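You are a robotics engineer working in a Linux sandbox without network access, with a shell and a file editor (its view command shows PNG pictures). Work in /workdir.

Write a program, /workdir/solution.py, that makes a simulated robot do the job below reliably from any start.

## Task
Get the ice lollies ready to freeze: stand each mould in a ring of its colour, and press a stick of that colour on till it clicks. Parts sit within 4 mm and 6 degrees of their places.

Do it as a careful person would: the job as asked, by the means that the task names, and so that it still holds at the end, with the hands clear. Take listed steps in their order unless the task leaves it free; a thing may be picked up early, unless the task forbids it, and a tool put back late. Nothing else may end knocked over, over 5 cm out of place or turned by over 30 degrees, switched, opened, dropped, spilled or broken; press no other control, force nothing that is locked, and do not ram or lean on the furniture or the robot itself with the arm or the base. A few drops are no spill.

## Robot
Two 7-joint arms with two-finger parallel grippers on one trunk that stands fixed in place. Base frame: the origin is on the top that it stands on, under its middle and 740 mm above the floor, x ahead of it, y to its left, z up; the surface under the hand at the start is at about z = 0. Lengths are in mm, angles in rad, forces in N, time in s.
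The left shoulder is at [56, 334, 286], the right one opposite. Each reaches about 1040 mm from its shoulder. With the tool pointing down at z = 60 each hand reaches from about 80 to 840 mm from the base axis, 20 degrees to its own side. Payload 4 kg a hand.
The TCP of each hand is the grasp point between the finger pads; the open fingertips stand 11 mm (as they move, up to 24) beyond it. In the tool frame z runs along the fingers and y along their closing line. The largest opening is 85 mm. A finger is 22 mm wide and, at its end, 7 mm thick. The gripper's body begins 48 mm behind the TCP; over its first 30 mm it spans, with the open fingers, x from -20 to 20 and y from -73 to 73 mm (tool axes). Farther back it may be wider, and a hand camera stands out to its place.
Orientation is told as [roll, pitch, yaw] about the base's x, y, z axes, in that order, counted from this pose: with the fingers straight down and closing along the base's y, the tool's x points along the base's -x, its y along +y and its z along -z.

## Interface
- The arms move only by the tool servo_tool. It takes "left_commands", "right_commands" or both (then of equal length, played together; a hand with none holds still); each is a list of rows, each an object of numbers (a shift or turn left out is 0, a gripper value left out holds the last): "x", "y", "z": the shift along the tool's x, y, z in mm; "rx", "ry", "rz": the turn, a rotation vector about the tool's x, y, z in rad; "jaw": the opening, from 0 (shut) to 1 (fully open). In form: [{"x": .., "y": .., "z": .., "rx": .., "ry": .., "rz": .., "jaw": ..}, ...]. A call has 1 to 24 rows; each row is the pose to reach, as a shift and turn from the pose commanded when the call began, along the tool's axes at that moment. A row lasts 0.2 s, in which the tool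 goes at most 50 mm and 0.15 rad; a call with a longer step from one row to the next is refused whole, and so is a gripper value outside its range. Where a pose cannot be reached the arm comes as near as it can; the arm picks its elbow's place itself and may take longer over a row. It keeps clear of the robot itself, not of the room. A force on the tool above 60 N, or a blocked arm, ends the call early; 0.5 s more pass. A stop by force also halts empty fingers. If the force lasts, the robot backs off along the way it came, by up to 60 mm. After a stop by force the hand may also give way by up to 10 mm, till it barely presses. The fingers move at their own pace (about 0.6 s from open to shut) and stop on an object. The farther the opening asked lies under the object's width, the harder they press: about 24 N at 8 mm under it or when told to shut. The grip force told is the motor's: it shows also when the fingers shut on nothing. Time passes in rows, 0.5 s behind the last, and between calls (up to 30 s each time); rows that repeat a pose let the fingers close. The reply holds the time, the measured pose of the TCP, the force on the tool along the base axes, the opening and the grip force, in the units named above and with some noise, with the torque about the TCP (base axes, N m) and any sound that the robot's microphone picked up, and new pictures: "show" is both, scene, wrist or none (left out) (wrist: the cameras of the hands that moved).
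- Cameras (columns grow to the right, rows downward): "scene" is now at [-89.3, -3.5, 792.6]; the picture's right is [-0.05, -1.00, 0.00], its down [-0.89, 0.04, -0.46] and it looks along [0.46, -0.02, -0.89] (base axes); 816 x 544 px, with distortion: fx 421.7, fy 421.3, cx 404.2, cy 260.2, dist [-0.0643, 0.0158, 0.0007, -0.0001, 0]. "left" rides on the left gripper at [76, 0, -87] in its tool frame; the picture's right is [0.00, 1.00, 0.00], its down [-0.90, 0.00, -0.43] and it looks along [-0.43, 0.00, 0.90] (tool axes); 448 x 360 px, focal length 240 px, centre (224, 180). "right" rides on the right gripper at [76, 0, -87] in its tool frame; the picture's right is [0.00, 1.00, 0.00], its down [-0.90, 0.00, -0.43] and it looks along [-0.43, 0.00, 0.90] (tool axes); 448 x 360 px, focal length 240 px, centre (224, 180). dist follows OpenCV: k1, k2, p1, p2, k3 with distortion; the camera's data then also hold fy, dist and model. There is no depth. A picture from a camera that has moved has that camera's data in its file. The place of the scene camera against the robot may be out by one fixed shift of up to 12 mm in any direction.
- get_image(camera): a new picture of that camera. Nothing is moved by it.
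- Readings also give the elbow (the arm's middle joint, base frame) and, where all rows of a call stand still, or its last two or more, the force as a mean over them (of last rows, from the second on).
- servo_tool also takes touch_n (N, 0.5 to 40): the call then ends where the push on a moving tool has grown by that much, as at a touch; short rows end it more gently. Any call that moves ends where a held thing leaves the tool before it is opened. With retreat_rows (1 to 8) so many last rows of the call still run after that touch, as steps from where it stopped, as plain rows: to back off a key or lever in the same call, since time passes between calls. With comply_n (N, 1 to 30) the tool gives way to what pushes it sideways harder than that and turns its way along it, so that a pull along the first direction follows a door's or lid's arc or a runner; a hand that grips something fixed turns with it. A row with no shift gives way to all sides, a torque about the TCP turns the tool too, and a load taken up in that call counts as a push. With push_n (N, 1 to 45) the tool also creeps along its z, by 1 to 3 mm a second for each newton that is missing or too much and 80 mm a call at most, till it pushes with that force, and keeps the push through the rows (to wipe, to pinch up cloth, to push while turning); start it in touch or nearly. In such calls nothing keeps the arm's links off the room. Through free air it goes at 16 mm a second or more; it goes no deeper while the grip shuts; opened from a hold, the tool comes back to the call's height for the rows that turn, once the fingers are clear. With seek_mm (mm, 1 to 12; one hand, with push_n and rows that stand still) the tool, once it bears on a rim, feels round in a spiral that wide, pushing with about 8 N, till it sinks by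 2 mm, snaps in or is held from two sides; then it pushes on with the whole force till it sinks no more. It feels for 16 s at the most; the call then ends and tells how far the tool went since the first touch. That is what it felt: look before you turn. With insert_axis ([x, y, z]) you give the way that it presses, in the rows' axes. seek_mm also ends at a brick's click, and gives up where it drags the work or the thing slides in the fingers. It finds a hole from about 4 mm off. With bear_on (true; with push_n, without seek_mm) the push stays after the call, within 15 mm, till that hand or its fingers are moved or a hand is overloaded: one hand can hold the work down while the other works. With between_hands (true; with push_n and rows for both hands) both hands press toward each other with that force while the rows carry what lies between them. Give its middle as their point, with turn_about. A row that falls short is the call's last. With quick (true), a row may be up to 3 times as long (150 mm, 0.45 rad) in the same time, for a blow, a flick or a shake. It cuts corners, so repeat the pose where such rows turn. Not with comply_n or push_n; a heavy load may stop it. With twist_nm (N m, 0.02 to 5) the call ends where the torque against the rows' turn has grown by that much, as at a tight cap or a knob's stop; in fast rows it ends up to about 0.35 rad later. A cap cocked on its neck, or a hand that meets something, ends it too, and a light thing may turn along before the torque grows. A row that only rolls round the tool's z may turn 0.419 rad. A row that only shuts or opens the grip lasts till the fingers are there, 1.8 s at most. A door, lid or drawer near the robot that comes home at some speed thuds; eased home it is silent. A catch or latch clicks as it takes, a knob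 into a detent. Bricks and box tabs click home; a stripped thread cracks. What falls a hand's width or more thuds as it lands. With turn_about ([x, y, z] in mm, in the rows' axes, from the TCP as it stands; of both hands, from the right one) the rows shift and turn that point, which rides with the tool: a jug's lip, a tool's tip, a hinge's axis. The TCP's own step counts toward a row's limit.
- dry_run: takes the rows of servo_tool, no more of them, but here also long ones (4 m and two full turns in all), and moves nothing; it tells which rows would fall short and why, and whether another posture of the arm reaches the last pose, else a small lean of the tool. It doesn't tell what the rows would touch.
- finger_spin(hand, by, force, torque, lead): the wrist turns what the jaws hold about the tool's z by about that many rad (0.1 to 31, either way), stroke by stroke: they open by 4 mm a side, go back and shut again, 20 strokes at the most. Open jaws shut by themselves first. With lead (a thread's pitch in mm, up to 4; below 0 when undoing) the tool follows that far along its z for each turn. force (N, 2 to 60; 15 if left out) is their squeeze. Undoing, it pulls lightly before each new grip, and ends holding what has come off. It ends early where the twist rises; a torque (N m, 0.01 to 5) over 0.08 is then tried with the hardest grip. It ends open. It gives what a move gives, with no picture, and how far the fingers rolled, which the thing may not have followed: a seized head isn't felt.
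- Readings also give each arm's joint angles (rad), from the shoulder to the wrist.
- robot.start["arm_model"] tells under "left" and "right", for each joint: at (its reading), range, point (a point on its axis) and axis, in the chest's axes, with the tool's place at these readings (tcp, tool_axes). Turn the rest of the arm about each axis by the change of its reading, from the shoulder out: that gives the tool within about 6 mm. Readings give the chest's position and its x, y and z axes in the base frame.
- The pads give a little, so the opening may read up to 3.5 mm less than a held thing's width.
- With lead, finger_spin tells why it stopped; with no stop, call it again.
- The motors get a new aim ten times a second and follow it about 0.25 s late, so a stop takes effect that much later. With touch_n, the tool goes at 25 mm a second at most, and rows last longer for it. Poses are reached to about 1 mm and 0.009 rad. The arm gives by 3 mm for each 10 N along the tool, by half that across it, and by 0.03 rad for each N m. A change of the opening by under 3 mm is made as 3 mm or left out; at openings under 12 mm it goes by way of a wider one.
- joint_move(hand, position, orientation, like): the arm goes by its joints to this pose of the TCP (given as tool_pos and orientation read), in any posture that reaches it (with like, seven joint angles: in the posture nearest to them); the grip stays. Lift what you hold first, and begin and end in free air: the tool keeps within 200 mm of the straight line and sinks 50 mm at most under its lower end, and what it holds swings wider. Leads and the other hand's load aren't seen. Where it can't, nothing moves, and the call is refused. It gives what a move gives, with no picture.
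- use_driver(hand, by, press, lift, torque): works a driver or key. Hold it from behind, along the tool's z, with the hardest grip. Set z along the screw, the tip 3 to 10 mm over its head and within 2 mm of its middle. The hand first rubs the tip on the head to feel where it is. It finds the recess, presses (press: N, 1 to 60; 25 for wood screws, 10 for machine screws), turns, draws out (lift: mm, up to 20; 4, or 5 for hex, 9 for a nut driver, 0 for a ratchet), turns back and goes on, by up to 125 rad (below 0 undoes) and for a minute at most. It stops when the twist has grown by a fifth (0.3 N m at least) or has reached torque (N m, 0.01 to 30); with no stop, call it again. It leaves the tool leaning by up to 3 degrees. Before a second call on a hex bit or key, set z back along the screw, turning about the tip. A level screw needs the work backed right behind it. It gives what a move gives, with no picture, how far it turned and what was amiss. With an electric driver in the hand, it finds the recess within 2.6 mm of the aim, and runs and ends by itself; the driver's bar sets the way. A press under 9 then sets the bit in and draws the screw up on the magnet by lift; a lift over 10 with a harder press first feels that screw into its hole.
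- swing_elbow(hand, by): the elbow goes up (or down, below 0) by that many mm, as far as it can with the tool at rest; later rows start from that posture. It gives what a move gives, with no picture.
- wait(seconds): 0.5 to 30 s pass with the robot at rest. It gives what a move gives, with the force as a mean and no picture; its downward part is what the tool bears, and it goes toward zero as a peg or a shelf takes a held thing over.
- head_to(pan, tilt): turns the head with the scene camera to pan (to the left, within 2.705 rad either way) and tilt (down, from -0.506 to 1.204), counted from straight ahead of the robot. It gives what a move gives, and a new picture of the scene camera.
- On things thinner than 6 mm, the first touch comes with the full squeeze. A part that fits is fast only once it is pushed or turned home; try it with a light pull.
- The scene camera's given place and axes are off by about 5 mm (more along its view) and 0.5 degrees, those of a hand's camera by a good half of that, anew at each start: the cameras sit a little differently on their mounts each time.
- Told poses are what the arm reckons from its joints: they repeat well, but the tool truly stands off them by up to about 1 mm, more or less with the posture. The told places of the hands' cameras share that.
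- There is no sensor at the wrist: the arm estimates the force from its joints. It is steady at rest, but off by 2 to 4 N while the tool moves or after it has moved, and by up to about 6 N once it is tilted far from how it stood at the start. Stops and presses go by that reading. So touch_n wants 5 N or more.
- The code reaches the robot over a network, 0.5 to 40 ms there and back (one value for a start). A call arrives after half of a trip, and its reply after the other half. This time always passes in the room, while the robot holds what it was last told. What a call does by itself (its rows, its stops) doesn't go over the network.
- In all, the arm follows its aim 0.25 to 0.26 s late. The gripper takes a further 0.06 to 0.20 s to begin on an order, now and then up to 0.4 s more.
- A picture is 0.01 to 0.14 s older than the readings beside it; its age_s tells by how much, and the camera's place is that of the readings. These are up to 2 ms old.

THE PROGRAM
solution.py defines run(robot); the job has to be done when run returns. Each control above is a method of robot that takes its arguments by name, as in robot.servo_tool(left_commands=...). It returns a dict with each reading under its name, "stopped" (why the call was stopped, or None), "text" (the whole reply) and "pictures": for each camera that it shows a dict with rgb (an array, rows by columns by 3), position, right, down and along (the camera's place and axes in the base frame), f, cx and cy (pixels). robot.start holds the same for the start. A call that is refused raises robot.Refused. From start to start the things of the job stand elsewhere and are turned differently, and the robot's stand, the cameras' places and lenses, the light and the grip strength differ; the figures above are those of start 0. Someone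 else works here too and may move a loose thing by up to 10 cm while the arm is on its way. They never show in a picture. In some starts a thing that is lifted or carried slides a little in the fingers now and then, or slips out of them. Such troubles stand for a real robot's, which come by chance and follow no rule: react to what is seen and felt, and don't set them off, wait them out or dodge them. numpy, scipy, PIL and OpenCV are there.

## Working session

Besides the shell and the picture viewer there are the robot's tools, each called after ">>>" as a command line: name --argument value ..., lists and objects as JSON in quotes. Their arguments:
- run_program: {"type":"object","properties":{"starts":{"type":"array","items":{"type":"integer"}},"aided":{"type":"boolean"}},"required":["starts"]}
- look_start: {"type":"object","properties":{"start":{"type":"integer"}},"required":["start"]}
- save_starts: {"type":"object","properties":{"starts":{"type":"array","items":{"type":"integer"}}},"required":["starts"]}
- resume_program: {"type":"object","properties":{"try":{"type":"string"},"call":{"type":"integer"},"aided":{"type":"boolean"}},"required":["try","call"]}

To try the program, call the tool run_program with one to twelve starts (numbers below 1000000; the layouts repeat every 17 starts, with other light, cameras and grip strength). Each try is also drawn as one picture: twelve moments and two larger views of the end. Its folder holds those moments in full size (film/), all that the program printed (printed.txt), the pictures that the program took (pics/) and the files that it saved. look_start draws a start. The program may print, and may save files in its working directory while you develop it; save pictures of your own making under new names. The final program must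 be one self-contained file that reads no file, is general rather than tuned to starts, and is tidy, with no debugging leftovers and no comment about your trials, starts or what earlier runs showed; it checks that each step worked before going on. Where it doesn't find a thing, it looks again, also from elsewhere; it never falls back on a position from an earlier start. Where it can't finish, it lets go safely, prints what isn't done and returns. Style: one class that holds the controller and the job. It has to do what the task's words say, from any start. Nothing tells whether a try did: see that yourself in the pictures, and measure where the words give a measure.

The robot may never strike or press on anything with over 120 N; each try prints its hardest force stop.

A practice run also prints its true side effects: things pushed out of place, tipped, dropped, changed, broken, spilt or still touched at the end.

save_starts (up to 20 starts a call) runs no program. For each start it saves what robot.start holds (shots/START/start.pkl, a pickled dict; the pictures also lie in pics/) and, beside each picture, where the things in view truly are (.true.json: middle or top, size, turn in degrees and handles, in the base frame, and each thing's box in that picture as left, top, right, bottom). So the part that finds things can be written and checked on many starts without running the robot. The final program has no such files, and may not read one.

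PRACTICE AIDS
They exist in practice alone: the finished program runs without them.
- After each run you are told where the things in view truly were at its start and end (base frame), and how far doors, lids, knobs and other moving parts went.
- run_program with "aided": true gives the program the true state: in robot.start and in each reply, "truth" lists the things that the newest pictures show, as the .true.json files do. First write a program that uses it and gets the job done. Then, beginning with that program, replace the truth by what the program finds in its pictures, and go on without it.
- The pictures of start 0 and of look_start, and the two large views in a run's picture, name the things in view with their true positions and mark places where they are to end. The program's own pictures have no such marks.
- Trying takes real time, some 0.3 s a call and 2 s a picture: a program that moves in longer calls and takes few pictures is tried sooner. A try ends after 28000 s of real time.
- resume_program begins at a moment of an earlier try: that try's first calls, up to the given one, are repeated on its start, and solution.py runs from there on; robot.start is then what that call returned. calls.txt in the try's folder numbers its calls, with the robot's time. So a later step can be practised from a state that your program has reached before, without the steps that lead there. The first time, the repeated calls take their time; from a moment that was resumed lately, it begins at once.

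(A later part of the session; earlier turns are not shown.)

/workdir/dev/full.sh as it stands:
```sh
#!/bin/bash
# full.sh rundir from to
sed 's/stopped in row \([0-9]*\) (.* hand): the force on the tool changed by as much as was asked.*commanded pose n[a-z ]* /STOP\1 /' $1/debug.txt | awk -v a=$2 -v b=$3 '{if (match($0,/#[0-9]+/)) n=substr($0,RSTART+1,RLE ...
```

View /tmp/m.png

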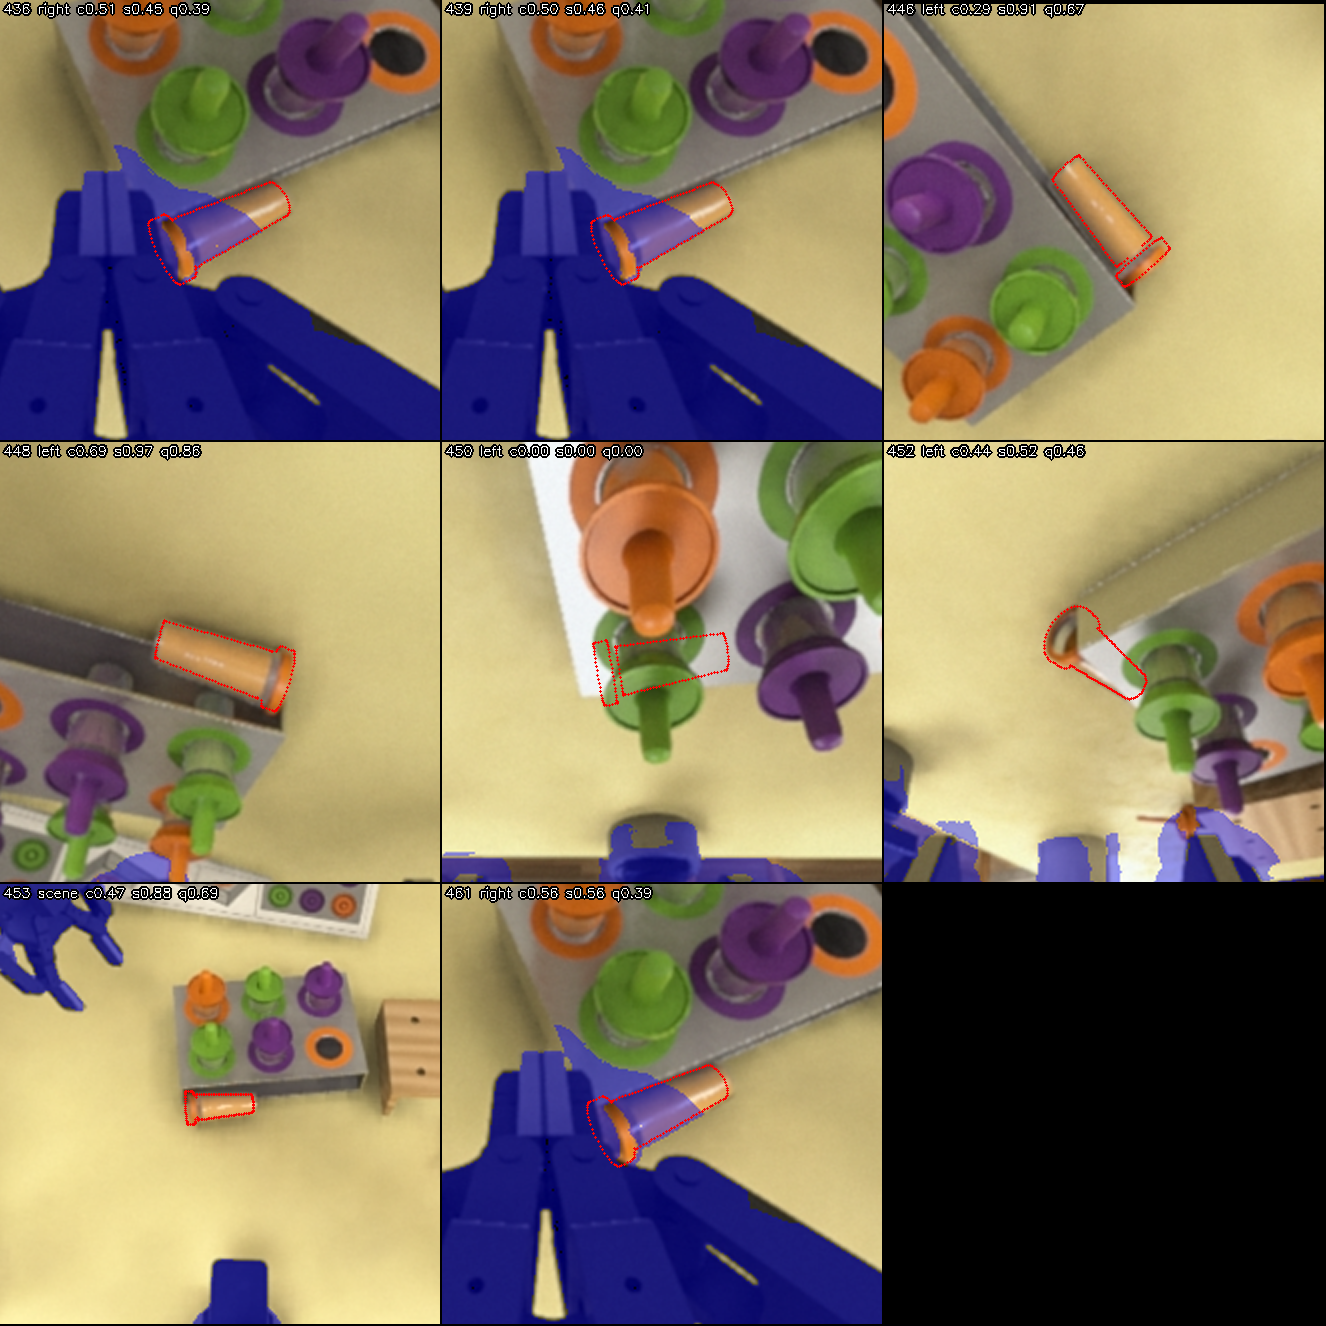

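```bash
cd /workdir; cat src/20_vision.py
```

```text
    # ------------------------------------------------------------------ pictures

    @staticmethod
    def chroma(rgb):
        """Log ratios red/green and blue/green, which do not depend on the brightness."""
        level = np.log(rgb.astype(np.float32) + 8)
        return level[..., 0] - level[..., 1], level[..., 2] - level[..., 1]

    def table_chroma(self, rgb):
        """The commonest yellowish chroma of a picture: the table, as this camera renders it."""
        red, blue = self.chroma(cv2.blur(rgb, (3, 3)))
        usable = (rgb.max(2) > 90) & (rgb.max(2) < 252)
        counts, reds, blues = np.histogram2d(red[usable], blue[usable], (50, 50), ((-0.2, 0.3), (-0.7, -0.2)))
        i, j = np.unravel_index(cv2.GaussianBlur(counts, (0, 0), 1.5).argmax(), counts.shape)
        return reds[i] + 0.005, blues[j] + 0.005

    def make_view(self, camera, picture):
        """A picture with its corrected camera and, per colour, a map of how much each pixel has it."""
        rgb = picture["rgb"]
        red, blue = self.chroma(rgb)
        red, blue = red - self.balance[camera][0], blue - self.balance[camera][1]
        maps = {"green": (-red - 0.1 * blue) / 0.38,
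                "purple": np.minimum((red + 0.03) / 0.3, blue / 0.85),
                "orange": np.minimum((red - 0.1) / 0.3, (red - 0.6 * blue - 0.1) / 0.6),
                "pale green": (-red - 0.4 * blue - 0.03) / 0.17,
                "pale purple": np.minimum((red + 0.03) / 0.2, (blue - 0.1) / 0.4),
                "pale orange": np.minimum((red - 0.03) / 0.14, (red - blue - 0.13) / 0.17),
                "wood": np.minimum(red, 0.36 - red + 0.5 * blue) / 0.12 * (blue < 0.3)}
        maps = {name: np.clip(value, 0, 1).astype(np.float32) for name, value in maps.items()}
        maps["coloured"] = np.max([maps[colour] for colour in COLOURS], axis=0)
        red, blue = cv2.blur(red, (3, 3)), cv2.blur(blue, (3, 3))
        glare = rgb.max(2) > 250
        table = (red > -0.12) & (red < 0.055) & (blue > -0.2) & (blue < np.where(glare, 0.27, 0.13))
        white = ~table & (blue > 0.13) & (red < 0.06) & (rgb.max(2) > 90)
        maps["white"] = (1 + white.astype(np.float32) - table) / 2
        axes = Rotation.from_matrix([picture["right"], picture["down"], picture["along"]]).as_matrix()
        view = SimpleNamespace(
            camera=camera, fingers=self.finger_boxes(camera) if camera in HANDS else [],
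            rgb=rgb.astype(np.float32), maps=maps, shape=rgb.shape[:2],
            told=(np.array(picture["position"], float), axes),
            focal=np.array([picture["f"], picture.get("fy", picture["f"])]),
            centre=np.array([picture["cx"], picture["cy"]]) - 0.5,
            lens=np.array(picture.get("dist", np.zeros(5)), float))
        self.mount(view, self.correction[camera])
        view.robot = self.robot_mask(view) & ((rgb.max(2) < 70) | ~table) & (maps["coloured"] < 0.4)
        return view

    def mount(self, view, correction):
        """Set a view's camera to its told place plus a shift and turn along its own axes."""
        position, axes = view.told
        view.eye = position + correction[:3] @ axes
        view.axes = self.turn(correction[3:]) @ axes

    @staticmethod
    def project(view, points):
        """Pixels of points; those behind the camera or far to its side land off the picture."""
        local = (points - view.eye) @ view.axes.T
        flat = np.clip(local[..., :2] / np.maximum(local[..., 2:], 1e-3), -3, 3)
        if view.lens.any():
            k1, k2, p1, p2, k3 = view.lens
            x, y = flat[..., 0], flat[..., 1]
            r2 = np.minimum(x * x + y * y, 2.5)
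            gain = 1 + r2 * (k1 + r2 * (k2 + r2 * k3))
            flat = np.stack([x * gain + 2 * p1 * x * y + p2 * (r2 + 2 * x * x),
                             y * gain + 2 * p2 * x * y + p1 * (r2 + 2 * y * y)], -1)
        return flat * view.focal + view.centre

    @staticmethod
    def scale(view, points):
        """Pixels per millimetre at points."""
        return view.focal[0] / np.linalg.norm(points - view.eye, axis=-1)

    @staticmethod
    def on_plane(view, pixels, height):
        """Where the rays of pixels meet a level plane; far away if they miss it."""
        flat = ((pixels - view.centre) / view.focal).reshape(-1, 1, 2)
        flat = cv2.undistortPoints(flat, np.eye(3), view.lens).reshape(-1, 2)
        rays = np.column_stack([flat, np.ones(len(flat))]) @ view.axes
        return view.eye + rays * (max(view.eye[2] - height, 1.0) / np.maximum(-rays[:, 2:], 1e-4))

    @staticmethod
    def sample(image, pixels, outside=0.0):
        """Interpolated values of an image at pixels."""
        count, width = pixels.size // 2, 512
        padded = np.zeros((count + width - count % width, 2), np.float32)
        padded[:count] = pixels.reshape(-1, 2)
        values = cv2.remap(np.asarray(image, np.float32), padded.reshape(-1, width, 2), None, cv2.INTER_LINEAR,
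                           borderMode=cv2.BORDER_CONSTANT, borderValue=(outside,) * 3)
        return values.reshape(len(padded), -1)[:count].reshape(pixels.shape[:-1] + image.shape[2:])

    def paint(self, view, mask, points):
        """Mark the convex hull of points in a mask."""
        points = points[(points - view.eye) @ view.axes[2] > 5]
        if len(points) > 2:
            hull = cv2.convexHull(np.round(self.project(view, points) * 8).astype(np.int32))
            cv2.fillConvexPoly(mask, hull, 1, shift=3)

    def paint_solid(self, view, mask, solid, p, u, margin):
        side = self.unit(np.cross(u, [0.31, 0.83, 0.47]))
        angles = np.linspace(0, 2 * np.pi, 20, endpoint=False)[:, None]
        circle = np.cos(angles) * side + np.sin(angles) * np.cross(u, side)
        for low, high, r_low, r_high in solid:
            self.paint(view, mask, np.vstack([p + (low - margin) * u + (r_low + margin) * circle,
                                              p + (high + margin) * u + (r_high + margin) * circle]))

    def paint_box(self, view, mask, box):
        centre, axes, half = box
        corners = np.column_stack(self.grid(*[np.linspace(-1, 1, 5)] * 3))
        self.paint(view, mask, centre + (corners * half) @ axes.T)

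    def robot_mask(self, view):
        """Where the robot may show in a view."""
        mask = np.zeros(view.shape, np.uint8)
        for centre, radius in zip(*self.robot_balls()):
            if (centre - view.eye) @ view.axes[2] > 0.7 * radius + 15:
                self.paint_solid(view, mask, ((-0.6 * radius, 0.6 * radius, radius, radius),), centre,
                                 self.unit(centre - view.eye), 5)
        return mask > 0

    # ------------------------------------------------------------------ outlines

    def outline(self, view, solid, p, u, spacing):
        """The outline of a solid in n poses: points, outward normals, and which are not inside it."""
        p, u = np.atleast_2d(p)[:, None], np.atleast_2d(u)[:, None]
        to_eye = view.eye - p
        height = (to_eye * u).sum(-1, keepdims=True)
        distance = np.maximum(np.linalg.norm(to_eye - height * u, axis=-1, keepdims=True), 1e-3)
        near = (to_eye - height * u) / distance
        frame = np.concatenate([near, np.cross(u, near), u], 1)
        height, distance = height[:, 0], distance[:, 0]
        local, normals = [], []
        for low, high, r_low, r_high in solid:
            flare = (r_high - r_low) / (high - low) if high > low else 0.0
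            graze = np.arccos(np.clip((r_low + flare * (height - low)) / distance, -1, 1))
            count = max(2, round(2.4 * r_high / spacing))
            arc = (2 * np.arange(count) + 1) / count - 1
            for s, r, faces in ((high, r_high, height > high), (low, r_low, height <= low)):
                angle = np.where(faces, np.pi + arc * (np.pi - graze), arc * graze)
                cos, sin, rise = np.cos(angle), np.sin(angle), s - height
                local.append(np.stack([r * cos, r * sin, np.full_like(cos, s)], -1))
                normals.append(np.stack([cos * rise, sin * rise, distance * cos - r], -1)
                               * np.where(rise < 0, -1, 1)[..., None])
            count = round((high - low) / spacing)
            s = np.tile(low + (high - low) * (np.arange(count) + 0.5) / max(count, 1), 2)
            angle, r = graze * np.repeat([1, -1], count), r_low + flare * (s - low)
            cos, sin = np.cos(angle), np.sin(angle)
            local.append(np.stack([r * cos, r * sin, s + 0 * cos], -1))
            normals.append(np.stack([cos, sin, np.full_like(cos, -flare)], -1))
        local, normals = np.concatenate(local, 1), self.unit(np.concatenate(normals, 1))
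        outer = np.ones(local.shape[:2], bool)
        if len(solid) > 1:
            x, y, z = np.moveaxis(local + 2.5 * normals, -1, 0)
            x, z = x - distance, z - height + 1e-6
            closest = height - z * distance * x / (x * x + y * y + 1e-9)
            for low, high, r_low, r_high in solid:
                s = np.clip(closest, low, high)
                share, r = (s - height) / z, r_low + (r_high - r_low) * (s - low) / (high - low)
                outer &= (distance + share * x) ** 2 + (share * y) ** 2 > r * r
        return p + local @ frame, normals @ frame, outer

    def in_front(self, view, points):
        """Which points are not hidden by the stand, the holder or the fingers before the camera."""
        clear = np.ones(points.shape[:-1], bool)
        for centre, axes, half in view.fingers + [self.box(*piece, -1.5) for piece in self.furniture()]:
            eye, ray = (view.eye - centre) @ axes, (points - view.eye) @ axes + 1e-9
            middle, extent = -eye / ray, np.abs(half / ray)
            clear &= (middle - extent).max(-1) > np.minimum((middle + extent).min(-1), 1.0)
        return clear

    def flanks(self, view, points, normals):
        """The pixels just inside and just outside of outline points."""
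        pixel = 1 / self.scale(view, points)[..., None]
        return self.project(view, points - 2.2 * normals), self.project(view, points + (1.8 + 0.8 * pixel) * normals)

    def in_sight(self, view, colour, points, inside, outside):
        """Which outline points can show an edge: not hidden, and not before something of the same colour."""
        return (self.in_front(view, points) * (1 - self.sample(view.hidden[colour], inside, 1.0))
                * (1 - self.sample(view.backdrop[colour], outside, 1.0)))

    def contrast(self, view, colour, solid, p, u, spacing=3.0):
        """For n poses: how well the colour fills the outline and stops at it, and the share in sight."""
        points, normals, outer = self.outline(view, solid, p, u, spacing)
        inside, outside = self.flanks(view, points, normals)
        sight = outer * self.in_sight(view, colour, points, inside, outside)
        step = self.sample(view.maps[colour], inside) - self.sample(view.maps[colour], outside)
        step = (0.75 * np.clip(step / 0.4, -1, 1) + 0.25 * step) * sight
        return step.sum(1) / (sight.sum(1) + 0.06 * outer.sum(1)), sight.sum(1) / outer.sum(1)

    def find_edges(self, view, colour, pixels, normals, reach):
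        """How far along its normal from each pixel the colour ends, and how clearly."""
        offsets = np.arange(-reach - 1.5, reach + 1.51, 0.5)
        profile = self.sample(view.maps[colour], pixels[:, None] + offsets[:, None] * normals[:, None], np.nan)
        drop = np.nan_to_num(profile[:, :-6] - profile[:, 6:])
        offsets = offsets[3:-3]
        best = (np.minimum(drop, 0.3 + drop / 2) * (1 - 0.35 * (offsets / reach) ** 2)).argmax(1)
        across = offsets[best][:, None] + np.linspace(-2, 2, 9)
        rgb = self.sample(view.rgb, pixels[:, None] + across[..., None] * normals[:, None])
        change = rgb[:, :1] - rgb[:, -1:]
        share = np.clip(((rgb - rgb[:, -1:]) * change).sum(-1) / ((change ** 2).sum(-1) + 1), 0, 1)
        return across[:, 0] + 0.5 * (share.sum(1) - 0.5), drop[np.arange(len(best)), best]

    def fit(self, outlines, start, covariance, reach):
        """Move parameters from an uncertain start until their outlines lie on colour edges.

        outlines(parameters) lists (view, colour, points, normals, usable), one entry a view. Each view
        may also shift and swell its edges a little. Returns the parameters, their new covariance and
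        the share of the usable points that an edge supports.
        """
        basis, count = np.linalg.cholesky(covariance), len(start)
        x = np.zeros(count + 3 * len(outlines(start)))
        for search in (reach, reach, reach / 2, reach / 4, 0):
            values, rows = start + basis @ x[:count], []
            nudged = [[self.project(view, points) for view, _, points, _, _ in outlines(values + 0.01 * column)]
                      for column in basis.T]
            for k, (view, colour, points, normals, usable) in enumerate(outlines(values)):
                pixels, scale = self.project(view, points), self.scale(view, points.mean(0))
                normals = self.unit(self.project(view, points + 0.5 * normals) - pixels)
                noise, own = np.hypot(0.6, 0.5 * scale), slice(count + 3 * k, count + 3 * k + 3)
                rates = np.zeros((len(points), len(x)))
                rates[:, :count] = np.column_stack([((moved[k] - pixels) * normals).sum(1) / 0.01 for moved in nudged])
                rates[:, own] = noise * np.column_stack([1.3 * normals, np.full(len(points), 0.4)])
                pixels = pixels + (rates[:, own] @ x[own])[:, None] * normals
                width = np.ceil(max(2.5 * noise, search * scale))
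                error, clarity = self.find_edges(view, colour, pixels, normals, width)
                weight = usable * np.clip((clarity - 0.12) / 0.2, 0, 1)
                rows.append((rates / noise, error / noise, np.full(len(error), width / noise), usable, weight,
                             weight / max(weight.sum() / 40, 1)))
            rates, errors, widths, usable, weights, shares = map(np.concatenate, zip(*rows))
            step = np.zeros(len(x))
            for softness in (1.0, 0.5, 0.25, 0.25):
                trust = shares / (1 + ((errors - rates @ step) / np.maximum(softness * widths, 1.5)) ** 2) ** 2
                information = rates.T @ (trust[:, None] * rates) + np.eye(len(x))
                step = np.linalg.solve(information, rates.T @ (trust * errors) - x)
            x = x + step
        support = (weights * (np.abs(errors - rates @ step) < 1.5)).sum() / (usable.sum() + 3)
        return start + basis @ x[:count], basis @ np.linalg.inv(information)[:count, :count] @ basis.T, support

    def solid_outline(self, view, colour, solid, p, u):
        """The entry for fit of a solid in a view."""
        points, normals, outer = (part[0] for part in self.outline(view, solid, p, self.unit(u), 2.0))
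        usable = outer * self.in_sight(view, colour, points, *self.flanks(view, points, normals))
        return view, colour, points, normals, usable

    def stand_outline(self, view, stand):
        """The entry for fit of the stand's rings in a view."""
        points, normals, _ = self.outline(view, (RING,), self.ring_centres(stand), np.tile(UP, (6, 1)), 3.5)
        points, normals = points.reshape(-1, 3), normals.reshape(-1, 3)
        return view, "coloured", points, normals, 1 - self.sample(view.covered, self.project(view, points), 1.0)

    def holder_outline(self, view, holder):
        """The entry for fit of those edges of the holder's top that are turned away from the camera."""
        centre, axes, half = self.box(holder, HOLDER_SIZE)
        side, along = self.grid(np.arange(4) * np.pi / 2, np.linspace(-0.9, 0.9, 25))
        normals = self.heading(side)
        points = centre + ((normals + along[:, None] * np.cross(UP, normals) + UP) * half) @ axes.T
        normals = normals @ axes.T
        free = 1 - self.sample(view.covered | (view.maps["coloured"] > 0.5), self.project(view, points), 1.0)
        return view, "wood", points, normals, free * (((points - view.eye) * normals).sum(1) > 0)

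    # ------------------------------------------------------------------ furniture

    def plan_view(self, view, name, height):
        """A map of a view laid on a level plane, from -1 to 1; 0 where the view does not show the plane."""
        pixels = self.project(view, np.column_stack([self.cells, np.full(len(self.cells), height)]))
        return self.sample((2 * view.maps[name] - 1) * ~view.robot, pixels).reshape(PLAN_CELLS)

    def match(self, plan, pattern, radius, yaws):
        """The (x, y, yaw) at which pattern(x, y) agrees best with a plan view, and how well (up to 1)."""
        span = np.arange(-radius, radius + 1, PLAN_STEP)
        x, y = np.meshgrid(span, span, indexing="ij")

        def best_at(yaw):
            kernel = pattern(x * np.cos(yaw) + y * np.sin(yaw), y * np.cos(yaw) - x * np.sin(yaw))
            kernel = (kernel / np.abs(kernel).sum()).astype(np.float32)
            _, score, _, (j, i) = cv2.minMaxLoc(cv2.filter2D(plan, -1, kernel, borderType=cv2.BORDER_CONSTANT))
            return score, *(PLAN_ORIGIN + PLAN_STEP * np.array([i, j])), yaw

        rough = max(map(best_at, yaws))[3]
        score, *place = max(map(best_at, rough + (yaws[1] - yaws[0]) * np.linspace(-0.75, 0.75, 7)))
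        return np.array(place), score

    def find_leaflet(self, view):
        """Find the middle of the leaflet's lower edge and the wall behind it; each yaw points away from us."""
        def foot(x, y):
            beside = (np.abs(y) > LEAFLET_WIDTH / 2 + 15) & (np.abs(y) < LEAFLET_WIDTH / 2 + 55)
            return ((np.abs(y) < LEAFLET_WIDTH / 2) * (np.abs(x) < 30) * np.sign(x)
                    - 3.0 * beside * (x > -10) * (x < 30))

        def edge(x, y):
            return (np.abs(y) < 650) * (np.abs(x) < 30) * np.sign(x)

        plan = self.plan_view(view, "white", 0.0)
        leaflet, score = self.match(plan, foot, 270, np.arange(0, 2 * np.pi, 0.06))
        if score > 0.4:
            self.leaflet = leaflet
            behind = ((self.cells - leaflet[:2]) @ self.heading(leaflet[2])[:2] > 60).reshape(PLAN_CELLS)
            wall, score = self.match(plan * behind, edge, 660, leaflet[2] + np.arange(-0.3, 0.31, 0.04))
            self.wall = wall if score > 0.1 else leaflet + 195 * np.append(self.heading(leaflet[2])[:2], 0)

    def find_holder(self, view):
        """Where the holder is, looked for anywhere in a view, or None."""
        def top(x, y):
            outside = np.maximum(np.abs(x) - HOLDER_SIZE[0] / 2, np.abs(y) - HOLDER_SIZE[1] / 2)
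            return np.where(outside < 0, np.where(outside > -20, 1.0, 0.3), -1.0 * (outside < 20))

        holder, score = self.match(self.plan_view(view, "wood", HOLDER_SIZE[2]), top, 150, np.arange(0, np.pi, 0.08))
        return holder if score > 0.45 else None

    def find_stand(self, view):
        """Where the stand is, looked for anywhere in a view, or None."""
        def rings(x, y):
            radius = np.min([np.hypot(x - a, y - b) for a, b in RING_PLACES], axis=0)
            return 1.3 * (radius > 18) * (radius < 27) - 1.0 * (radius > 29) * (radius < 37)

        plan = self.plan_view(view, "coloured", STAND_SIZE[2])
        stand, score = self.match(plan, rings, 125, np.arange(0, np.pi, 0.06))
        if self.stand is not None:
            stand[2] += np.pi * round((self.stand[2] - stand[2]) / np.pi)
        return stand if score > 0.3 else None

    def read_ring_colours(self, view):
        band = self.ring_centres(self.stand)[:, None] + 23 * self.heading(np.arange(24) * np.pi / 12)
        votes = [self.sample(view.maps[colour], self.project(view, band)).sum(1) for colour in COLOURS]
        self.ring_colours = np.array(COLOURS)[np.argmax(votes, axis=0)]
```

```bash
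cd /workdir; cat src/50_plan.py
```

```text
    # ------------------------------------------------------------------ clearance

    @staticmethod
    def excess(*beyond):
        """Signed distance to a shape, from how far points lie beyond its faces in each direction."""
        return np.sqrt(sum(np.maximum(part, 0) ** 2 for part in beyond)) + np.minimum(np.max(beyond, axis=0), 0)

    @staticmethod
    def cylinders(things):
        return [(thing.p, thing.u, part) for thing in things for part in SOLID[thing.kind]]

    def to_cylinders(self, points, cylinders):
        nearest = np.full(points.shape[:-1], np.inf)
        for p, u, (low, high, *radii) in cylinders:
            along = (points - p) @ u
            across = np.sqrt(np.maximum(((points - p) ** 2).sum(-1) - along ** 2, 0))
            nearest = np.minimum(nearest, self.excess(across - max(radii), np.maximum(low - along, along - high)))
        return nearest

    def to_boxes(self, points, boxes):
        nearest = np.full(points.shape[:-1], np.inf)
        for centre, axes, half in boxes:
            nearest = np.minimum(nearest, self.excess(*np.moveaxis(np.abs((points - centre) @ axes) - half, -1, 0)))
        return nearest

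    @staticmethod
    def margin(radii):
        return 4 + 0.3 * radii

    def clearance(self, centres, radii, floor, ignore=None):
        """The least clearance of each of n sets of balls from a level floor and all that stands still."""
        distance = np.minimum(centres[..., 2] - floor, self.before_wall(centres) - 15)
        head = self.head, UP, (-170.0, 70.0, 100.0, 100.0)
        distance = np.minimum(distance, self.to_cylinders(centres, [head, *self.fixed_cylinders()]))
        if self.leaflet is not None:
            distance = np.minimum(distance, self.to_boxes(centres, [self.leaflet_box(10.0)]))
        if floor < TRAVEL_FLOOR:
            low = centres[..., 2] - radii - 2 * self.margin(radii) < TRAVEL_FLOOR
            solids = self.cylinders(thing for thing in self.resting() if thing is not ignore)
            boxes = [self.box(place, size, 2.0) for place, size in self.furniture()]
            distance[low] = np.min([distance[low], self.to_cylinders(centres[low], solids),
                                    self.to_boxes(centres[low], boxes)], axis=0)
        return ((distance - radii) / self.margin(radii)).min(-1)

    def hand_clearance(self, p, R, gap, ignore):
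        """The least clearance of a hand alone, in n poses."""
        balls = self.hand_balls(gap)
        return self.clearance(p[:, None] + balls[:, :3] @ R.transpose(0, 2, 1), balls[:, 3], 0.0, ignore)

    def apart(self, centres, radii, others, other_radii):
        """The least clearance of each of n sets of balls from other balls, one set or n."""
        squared = ((centres ** 2).sum(-1)[..., None] + (others ** 2).sum(-1)[..., None, :]
                   - 2 * centres @ np.swapaxes(others, -1, -2))
        distance = (np.sqrt(np.maximum(squared, 0)) - other_radii).min(-1)
        return ((distance - radii) / self.margin(radii)).min(-1)

    def arm_clearance(self, hand, q, balls, floor, ignore=None, others=None):
        """The least clearance of an arm in n postures, also from itself and from the other arm's balls."""
        centres, radii = self.body(hand, q, balls)
        others = others or (self.arms[OTHER[hand]].points[1:2] + 90 * UP, np.array([62.0]))
        return np.min([self.clearance(centres[:, 2:], radii[2:], floor, ignore), self.apart(centres, radii, *others),
                       self.apart(centres[:, 9:], radii[9:], centres[:, :5], radii[:5])], axis=0)

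    def carried_balls(self, gap, grip=None):
        """Balls in the tool's frame that enclose the hand and what it holds by a grip."""
        if grip is None:
            return self.hand_balls(gap)
        mould, stick = ((-12, 23), (-38, 21), (-64, 21)), ((-54, 7), (-32, 9), (0, 24), (30, 10))
        load = [(*(grip.p + s * grip.u), r) for s, r in (mould if grip.kind == "mould" else stick)]
        return np.vstack([self.hand_balls(gap), load])

    # ------------------------------------------------------------------ planning

    @staticmethod
    def effort(q, near):
        """About the seconds that a joint move takes; every cost is counted in these."""
        return 2.5 * np.abs(q - near).max(-1) + 0.5 * np.abs(q - near).sum(-1)

    @staticmethod
    def crowding(clearance):
        return 40 * np.maximum(1.2 - clearance, 0) ** 2 + 3 * np.maximum(2.5 - clearance, 0)

    def awkwardness(self, arm, q):
        return (50 * np.maximum(0.3 - self.joint_room(arm, q), 0)
                + 150 * np.maximum(1.6 * AGILE - self.agility(arm, q), 0))

    @staticmethod
    def away(R, side=UP):
        """The way nearest to straight up that keeps between the fingers and does not run against a side.

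        It is scaled to a rise of one.
        """
        way, closing = UP - np.clip(side[2], -0.7, 0) * side, R[..., 1]
        way = way - (closing @ way)[..., None] * closing
        return way / np.maximum(way[..., 2:], 0.5)

    def sweep(self, hand, q, p, R, heights, balls, ignore, side):
        """Follow n poses through heights above them: the postures, and the least clearance on the way."""
        path, least = [], np.inf
        for height in heights:
            q, sound = self.follow(self.arms[hand], q, p + height * self.away(R, side), R)
            least = np.minimum(least, np.where(sound, self.arm_clearance(hand, q, balls, 0.0, ignore), -1.0))
            path.append(q)
        return np.stack(path, 1), least

    def visits(self, hand, p, R, cost, near, gap, ignore=None, lift=LIFT, side=UP):
        """Ways for an arm to come straight down on one of n poses, roughly the cheapest first."""
        arm, balls = self.arms[hand], self.hand_balls(gap)
        clearance = self.hand_clearance(p, R, gap, ignore)
        usable = np.flatnonzero(clearance > TIGHT)
        if not len(usable):
            return
        index, q, swivel = self.postures(arm, p[usable], R[usable])
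        index = usable[index]
        cost = cost[index] + 2 * np.abs(swivel) + 14 * np.abs(R[index, 2, 1])
        order = np.argsort(cost + self.crowding(clearance[index]) + self.effort(q, near) + self.awkwardness(arm, q))
        for batch in filter(len, np.split(order, (60, 180, 420, 900))):
            which = index[batch]
            heights = lift * np.array([0, 0.12, 0.3, 0.6, 1])
            path, least = self.sweep(hand, q[batch], p[which], R[which], heights, balls, ignore, side)
            total = (cost[batch] + self.crowding(least) + self.effort(path[:, -1], near)
                     + self.awkwardness(arm, path).max(1))
            for k in np.argsort(total):
                if least[k] > TIGHT:
                    yield SimpleNamespace(hand=hand, index=which[k], p=p[which[k]], R=R[which[k]], path=path[k],
                                          top=path[k, -1], gap=gap, side=side, clearance=least[k], cost=total[k])

    def grip(self, kind, part, tilt, opening, depth):
        """A way to hold a part: the thing's point and axis in the tool's frame, and a tool axis across it."""
        sine, cosine = np.sin(np.radians(tilt)), np.cos(np.radians(tilt))
        finger = depth * abs(cosine) + 11 * abs(sine)
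        station = {"rim": -4.0, "body": -42.0, "handle": 8 + finger, "lid": LID[1] / 2,
                   "blade": -12 - finger - 35 * max(cosine, 0)}[part]
        u, across = np.array([[sine, 0.0, -cosine], [0.0, 1.0, 0.0]])
        if part == "lid":
            u, across, depth = sine * across, u, depth - LID[3]
        return SimpleNamespace(kind=kind, part=part, interim=part != PARTS[kind][0], opening=opening, station=station,
                               p=(self.fingertip(GRIP_WIDTH[part]) - depth) * UP - station * u, u=u, across=across)

    def tool_poses(self, grip, p, u, lines):
        """Poses of the tool that hold a thing at (p, u) by a grip, for n rough lines across the thing."""
        lines = self.unit(np.cross(np.cross(u, np.atleast_2d(lines)), u))
        held = np.array([grip.u, grip.across, np.cross(grip.u, grip.across)])
        R = np.stack([np.broadcast_to(u, lines.shape), lines, np.cross(u, lines)], 2) @ held
        return p - R @ grip.p, R

    def lines_across(self, u, rolls=(0.0,)):
        """Directions across a thing: all round an upright one, and level or rolled across a lying one."""
        if abs(u[2]) > 0.95:
            return self.heading(np.arange(24) * np.pi / 12)
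        level = self.unit(np.cross(UP, u))
        return np.array([self.turn((roll + flip) * u) @ level for roll in rolls for flip in (0, np.pi)])

    def picks(self, hand, thing):
        """Visits that take a thing, roughly the cheapest first; failures on it stir the choice."""
        upright, lines = thing.u[2] > 0.95, self.lines_across(thing.u, (0.0, -0.25, 0.25, -0.5, 0.5))

        def by(part, opening, depth, surcharge):
            tilts = UPRIGHT_TILTS if upright else LYING_TILTS[part]
            grips = [self.grip(thing.kind, part, tilt, opening, depth) for tilt in tilts]
            p, R = map(np.concatenate, zip(*(self.tool_poses(grip, thing.p, thing.u, lines) for grip in grips)))
            cost = np.repeat(list(tilts.values()), len(lines)) + thing.failures * self.random.uniform(10, 25, len(p))
            cost += surcharge + REGRIP_COST * grips[0].interim * (1 + thing.layings)
            side = -thing.u if grips[0].interim else thing.u
            for visit in self.visits(hand, p, R, cost, self.joints(hand), opening, thing, side=side):
                visit.thing, visit.grip = thing, grips[visit.index // len(lines)]
                yield visit

        settings = UPRIGHT_GRIPS if upright else LYING_GRIPS
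        return self.cheapest(by(part, *setting) for part in PARTS[thing.kind]
                             for setting in settings.get(part, ()))

    def shoves(self, hand, thing):
        """Visits from which the shut fingertips can shove an end of a thing towards open space."""
        ends = {"mould": (BODY[0], RIM[1]), "stick": (BLADE[0] + 8, LID[0], HANDLE[1])}[thing.kind]
        station, course, run_up, spin, tilt = self.grid(ends, np.arange(24) * np.pi / 12, (20.0, 40.0),
                                                        np.arange(4) * np.pi / 2, (0.0, 0.4, -0.4, 0.8, -0.8))
        end, way = thing.p + station[:, None] * thing.u, self.heading(course)
        R = self.turn((course + spin)[:, None] * UP) @ self.turn(tilt[:, None] * [0, 1, 0]) @ TOOL_DOWN
        p = end - 3 * UP - self.fingertip(0.0) * R[:, :, 2]
        stroke = np.min([self.hand_clearance(p + s * way, R, 0.0, thing) for s in np.linspace(0, SHOVE, 4)], axis=0)
        ahead = np.stack([end + SHOVE * way, thing.p - 25 * thing.u + SHOVE * way], 1)
        room = self.clearance(ahead, np.full(2, 20.0), -1000.0, thing)
        good = np.flatnonzero((stroke > TIGHT) & (room > 0) & self.in_work_area(end + SHOVE * way, 70))
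        cost = self.crowding(stroke) - 6 * np.minimum(room, 4) + 8 * tilt ** 2
        cost += thing.failures * self.random.uniform(0, 4, len(p))
        for visit in self.visits(hand, (p - run_up[:, None] * way)[good], R[good], cost[good], self.joints(hand), 0.0):
            visit.thing, visit.goal = thing, (p + SHOVE * way)[good[visit.index]]
            yield visit

    @staticmethod
    def cheapest(sources):
        return heapq.merge(*sources, key=lambda visit: visit.cost)

    def placings(self, hand, thing, grip, near):
        """Visits that bring a gripped thing to a ring that waits for it."""
        rings, lines = self.open_rings(thing), self.lines_across(UP)
        if grip.interim or not rings:
            return
        p, R = map(np.concatenate, zip(*(self.tool_poses(grip, self.seat(ring), UP, lines) for ring in rings)))
        cost = thing.failures * self.random.uniform(0, 15, len(p))
        for visit in self.visits(hand, p, R, cost, near, grip.opening, thing):
            visit.ring = rings[visit.index // len(lines)]
            yield visit

    def first_reachable(self, visits, grip=None, start=None):
        """The first of a few visits to which the arm has a route, from a posture or from where it is."""
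        for visit in itertools.islice(visits, 0, 24, 4):
            posture = self.joints(visit.hand) if start is None else start
            visit.stops = self.route(visit.hand, posture, visit.top, self.carried_balls(visit.gap, grip), grip)
            if visit.stops:
                return visit
        return None

    def choose(self, things):
        """The cheapest pick of one of the things, counting what has to follow it, or None."""
        best, best_cost, tried = None, np.inf, []
        for pick in self.cheapest(self.picks(hand, thing) for hand in HANDS for thing in things):
            if pick.cost + 4 > best_cost or len(tried) > (20 if best else 150):
                break
            if any(pick.grip is other.grip and pick.top[5] * other.top[5] > 0 for other in tried):
                continue
            tried.append(pick)
            placings = self.placings(pick.hand, pick.thing, pick.grip, pick.top)
            placing = self.first_reachable(placings, pick.grip, pick.top)
            cost = pick.cost + min(placing.cost if placing else np.inf, self.regrip_cost(pick.thing, pick.grip))
            if cost < best_cost and self.first_reachable([pick]):
                best, best_cost = pick, cost
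        return best

    @staticmethod
    def regrip_cost(thing, grip):
        """What laying a thing down to take it again adds to a pick; only a crosswise grip has use for it."""
        if grip.interim:
            return 4.0
        return REGRIP_COST * (1 + thing.layings) + 10 * thing.failures if abs(grip.u[0]) > 0.8 else np.inf

    def layings(self, hand, thing, grip):
        """Visits that put a gripped thing on a bare part of the table, where the best grip can take it."""
        table = self.plan_view(self.look("scene"), "white", 0.0)
        bare = (cv2.blur(table, (25, 25)).ravel() < -0.9) & (self.cells % 50 == 0).all(1)
        axes = UP[None] if grip.part == "rim" else self.heading(np.arange(8) * np.pi / 4, LYING_SLOPE[thing.kind])
        spots = np.column_stack([self.cells[bare], np.full(bare.sum(), self.depth_below(thing.kind, axes[0]))])
        spots = spots[self.clearance(spots[:, None], np.array([65.0]), -1000.0) > 0.3]
        spots = spots[np.argsort(np.linalg.norm(spots - self.seat(1), axis=1))[:40]]
        lies = [(p, u) for p in spots for u in axes]

        def visits(hand, grip, lies, gap):
            p, R = map(np.concatenate, zip(*(self.tool_poses(grip, p, u, self.lines_across(u)) for p, u in lies)))
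            return self.visits(hand, p, R, np.zeros(len(p)), self.joints(hand), gap)

        if lies and len(axes) > 1:
            part = PARTS[thing.kind][0]
            best = self.grip(thing.kind, part, -45, *LYING_GRIPS[part][0][:2])
            easy = {visit.index // 2 for other in HANDS
                    for visit in itertools.islice(visits(other, best, lies, best.opening), 80) if visit.clearance > 1.1}
            lies = [lies[k] for k in easy]
        return visits(hand, grip, lies, RELEASE_OPENING) if lies else ()

    def route(self, hand, start, goal, balls, grip=None, others=None):
        """Postures that lead from start to goal by straight joint moves, a mould upright; or None."""
        arm, upright = self.arms[hand], grip is not None and grip.part == "rim"
        ends = np.array([start, goal])

        def ease(q):
            clearance = self.arm_clearance(hand, q, balls, TRAVEL_FLOOR, others=others)
            return np.minimum(clearance, self.agility(arm, q) / AGILE)

        def tilt_and_height(q):
            p, R = self.forward(arm, q)[:2]
            return np.column_stack([np.arccos(np.clip(R[:, 2] @ grip.u, -1, 1)) if upright else 0 * p[:, 2], p[:, 2]])

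        at_ends, limits = ease(ends) - 0.1, tilt_and_height(ends).max(0) + [0.16, 200.0]

        def strain(q):
            shape, q = q.shape[:-1], q.reshape(-1, 7)
            from_ends = np.maximum(np.abs(q[:, None] - ends).max(-1) - 0.4, 0)
            total = np.maximum(np.minimum((at_ends + from_ends).min(1), 1.0) - ease(q), 0)
            total += np.maximum(tilt_and_height(q) - limits, 0) @ [10.0, 0.005]
            return total.reshape(shape).max(-1)

        def connect(a, b, depth):
            span = np.abs(b - a).max()
            if strain(np.linspace(a, b, int(span / 0.05) + 2)) == 0:
                return [b]
            if depth == 0:
                return None
            scatter = self.random.normal(size=(80, 7)) * np.linspace(0, 0.15 + 0.15 * span, 80)[:, None]
            vias = np.clip((a + b) / 2 + scatter, arm.low + 0.2, arm.high - 0.2)
            if upright:
                p, R = self.forward(arm, vias)[:2]
                axis = np.cross(R @ grip.u, UP)
                righting = self.unit(axis) * np.arccos(np.clip(R[:, 2] @ grip.u, -1, 1))[:, None]
                vias, sound = self.follow(arm, vias, p, self.turn(righting) @ R, 8)
                vias = vias[sound]
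            vias = vias[strain(vias[:, None]) == 0] if len(vias) else vias
            if not len(vias):
                return None
            legs = np.concatenate([np.linspace(a, vias, 6, axis=1), np.linspace(vias, b, 6, axis=1)], 1)
            for via in vias[np.argsort(8 * strain(legs) + self.effort(vias, a) + self.effort(vias, b))[:2]]:
                first = connect(a, via, depth - 1)
                second = first and connect(via, b, depth - 1)
                if second:
                    return first + second
            return None

        return connect(start, goal, 3)
```

```bash
cd /workdir; for n in 122 123 124 125 126 127 128 129; do echo "== $n"; cat runs/019_start$n/printed.txt | tail -5 | cut -c1-300; grep -E "not in the fingers" runs/019_start$n/debug.txt; done; dev/full.sh runs/019_start122 150 240 | cut -c1-190
```

```text
== 122
END t 931 calls 537 pics 136 real 951 cpu 142

deliver: the orange mould is not in the fingers
deliver: the orange mould is not in the fingers
deliver: the orange mould is not in the fingers
== 123
END t 873 calls 494 pics 133 real 891 cpu 157

deliver: the orange mould is not in the fingers
take: the orange mould is not in the fingers
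deliver: the orange mould is not in the fingers
deliver: the orange mould is not in the fingers
== 124
END t 741 calls 444 pics 115 real 764 cpu 106

deliver: the purple stick is not in the fingers
take: the purple stick is not in the fingers
deliver: the purple stick is not in the fingers
deliver: the purple stick is not in the fingers
== 125
Not done: one green mould has no stick clicked on
Not done: one purple mould has no stick clicked on
END t 842 calls 469 pics 135 real 845 cpu 144

take: the orange mould is not in the fingers
deliver: the orange stick is not in the fingers
deliver: the purple stick is not in the fingers
deliver: the purple stick is not in the fingers
== 126
END t 1017 calls 550 pics 144 real 1064 cpu 209

deliver: the purple mould is not in the fingers
deliver: the purple mould is not in the fingers
deliver: the purple mould is not in the fingers
== 127
END t 1037 calls 585 pics 157 real 1031 cpu 173

deliver: the purple mould is not in the fingers
deliver: the purple mould is not in the fingers
deliver: the purple mould is not in the fingers
deliver: the purple mould is not in the fingers
deliver: the purple mould is not in the fingers
deliver: the orange stick is not in the fingers
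== 128
Not done: one orange ring has no mould
END t 1969 calls 1041 pics 251 real 1663 cpu 269

deliver: the orange mould is not in the fingers
deliver: the orange mould is not in the fingers
deliver: the orange stick is not in the fingers
== 129
END t 794 calls 482 pics 121 real 820 cpu 110

deliver: the orange mould is not in the fingers
deliver: the green mould is not in the fingers
deliver: the purple stick is not in the fingers
    #150 t262 servo_tool r {} p[345.1 -461.3 485.9] F[-0.3 -1.0 1.2] gap 58.5/0  
  #153 aim purple mould p[154 334 80] u[-0.00 0.00 1.00] q0.92 g0.9 f1 ERR [-0.4 0.2 -0.1] 0deg 
  #156 aim purple mould p[153 334 80] u[-0.00 0.00 1.00] q0.92 g0.6 f1 ERR [-0.5 0.1 -0.1] 0deg 
    #158 t275 servo_tool r {'touch_n': 6.0} p[155.1 333.9 78.2] F[1.3 0.9 -0.9] gap 58.5/0  
    #159 t276 servo_tool r {} p[155.2 334.0 78.4] F[1.4 1.2 -0.5] gap 37.2/29  
== #160 t278 deliver 
  #162 ring 4 reads None
  #162 aim ring 4 cost 6.9 goal[265.4 49.5 85.0] seat[0.0 0.0 0.0]  standERR [0.4 -0.4] 0.1 held ERR [0.6 -0.0 -0.6] -1deg
  #165 ring 4 reads None
  #165 aim ring 4 cost 6.9 goal[265.4 49.7 85.0] seat[0.0 0.0 0.0]  standERR [0.4 -0.2] 0.1 held ERR [0.2 0.3 -0.4] -1deg
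    #167 t289 servo_tool r {'touch_n': 6.0} p[266.2 49.2 83.2] F[1.6 -1.2 0.1] gap 37.2/28 STOP17 
    #168 t290 servo_tool r {'touch_n': 8.0} p[266.2 49.2 83.2] F[1.3 -1.0 0.5] gap 37.2/29 STOP3 
    #169 t292 servo_tool r {} p[266.2 49.3 83.1] F[1.3 -0.8 0.1] gap 58.5/0  
  #171 ring 4 reads 1
== #173 t295 take 
  pick right body b-110 gap 50 roll 0.00 cl 1.5 cost 31.3 orange mould p[95 16 20] u[-0.98 0.17 0.08] q0.93 g1.2 f0 ERR [0.7 -0.6 -0.2] 0deg
    #174 t298 servo_tool r {} p[266.5 49.0 155.0] F[1.5 -0.4 -2.3] gap 50.4/0  
  #176 aim orange mould p[96 16 20] u[-0.98 0.17 0.08] q0.76 g1.1 f1 ERR [1.0 -0.5 -0.2] 0deg holderERR [1.6 -2.0] 0.0
  #179 aim orange mould p[95 16 20] u[-0.98 0.17 0.08] q0.88 g0.8 f1 ERR [0.7 -0.5 0.0] 1deg holderERR [1.6 -2.0] 0.0
    #181 t306 servo_tool r {'touch_n': 6.0} p[142.5 8.1 31.1] F[0.6 0.8 -0.4] gap 50.4/0  
    #182 t307 servo_tool r {} p[142.5 8.1 31.3] F[0.6 0.7 0.0] gap 31.6/36  
== #183 t309 deliver 
    #188 t321 servo_tool r {'touch_n': 6.0} p[400.2 251.8 30.5] F[0.2 -0.9 4.1] gap 31.6/35  
    #189 t322 servo_tool r {} p[399.7 250.7 29.1] F[-0.5 -1.3 0.3] gap 58.5/0  
== #191 t324 take 
  pick left rim b-45 gap 58 roll 0.00 cl 1.6 cost 13.8 orange mould p[403 301 20] u[0.00 1.00 0.09] q0.85 g1.0 f0 ERR [0.8 0.2 -0.6] -0deg
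    #192 t330 servo_tool l {} p[437.7 793.7 215.4] F[-0.1 2.5 1.7] gap 58.5/0  
  #197 aim orange mould p[403 301 20] u[0.00 1.00 0.08] q0.91 g1.0 f1 ERR [0.7 -0.2 0.1] 1deg 
  #200 aim orange mould p[403 301 20] u[0.01 1.00 0.07] q0.84 g0.7 f1 ERR [0.4 -0.2 0.2] 1deg 
    #202 t347 servo_tool l {'touch_n': 6.0} p[402.2 305.1 29.9] F[-1.5 2.7 2.4] gap 58.5/0  
    #203 t349 servo_tool l {} p[402.3 305.1 30.0] F[-1.3 2.6 2.8] gap 38.4/33  
== #204 t350 deliver 
    #207 joint_move REFUSED it found no way there; nothing moved left [457.5 188.5 387.9] [-1.56 -0.14 -2.27 1.79 0.73 1.12 1.58]
  #214 ring 3 reads None
  #214 aim ring 3 cost 9.8 goal[264.8 -20.1 85.0] seat[0.0 0.0 0.0]  standERR [-0.1 -0.2] -0.1 held ERR [0.9 9.9 4.4] -16deg
  #217 ring 3 reads None
  #217 aim ring 3 cost 9.8 goal[264.8 -20.0 85.0] seat[0.0 0.0 0.0]  standERR [-0.1 -0.1] -0.1 held ERR [0.9 10.7 4.6] -16deg
    #219 t378 servo_tool l {'touch_n': 6.0} p[257.3 -24.3 140.0] F[-0.5 0.1 2.7] gap 38.4/33 STOP7 
    #220 t379 servo_tool l {'touch_n': 8.0} p[257.4 -24.6 140.0] F[-0.5 0.1 1.8] gap 38.4/33 STOP2 
deliver: the mould does not go into its ring
== #221 t381 deliver 
  #224 ring 3 reads 0
  #224 aim ring 3 cost 11.0 goal[264.8 -20.0 85.0] seat[0.0 0.0 0.0]  standERR [-0.1 -0.1] -0.1 held ERR [-7.0 -8.6 4.6] -17deg
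  #227 ring 3 reads None
  #227 aim ring 3 cost 11.0 goal[264.4 -20.1 85.0] seat[0.0 0.0 0.0]  standERR [-0.3 -0.3] -0.2 held ERR [-7.0 -8.7 4.7] -17deg
    #229 t394 servo_tool l {'touch_n': 6.0} p[273.3 -20.7 140.2] F[1.3 -1.7 0.0] gap 38.4/32 STOP7 
    #230 t395 servo_tool l {'touch_n': 8.0} p[273.5 -20.6 140.1] F[1.4 -2.4 -0.5] gap 38.4/33 STOP3 
deliver: the mould does not go into its ring
== #231 t397 deliver 
    #235 t405 servo_tool l {'touch_n': 6.0} p[158.4 -52.2 91.1] F[0.3 -2.8 -0.3] gap 38.4/33 STOP16 
    #236 t406 servo_tool l {'touch_n': 8.0} p[158.6 -52.6 91.2] F[0.5 -3.0 -1.1] gap 38.4/32 STOP3 
    #237 t408 servo_tool l {} p[158.6 -52.6 91.1] F[0.5 -3.1 -1.2] gap 58.5/0  
== #239 t409 search 
```

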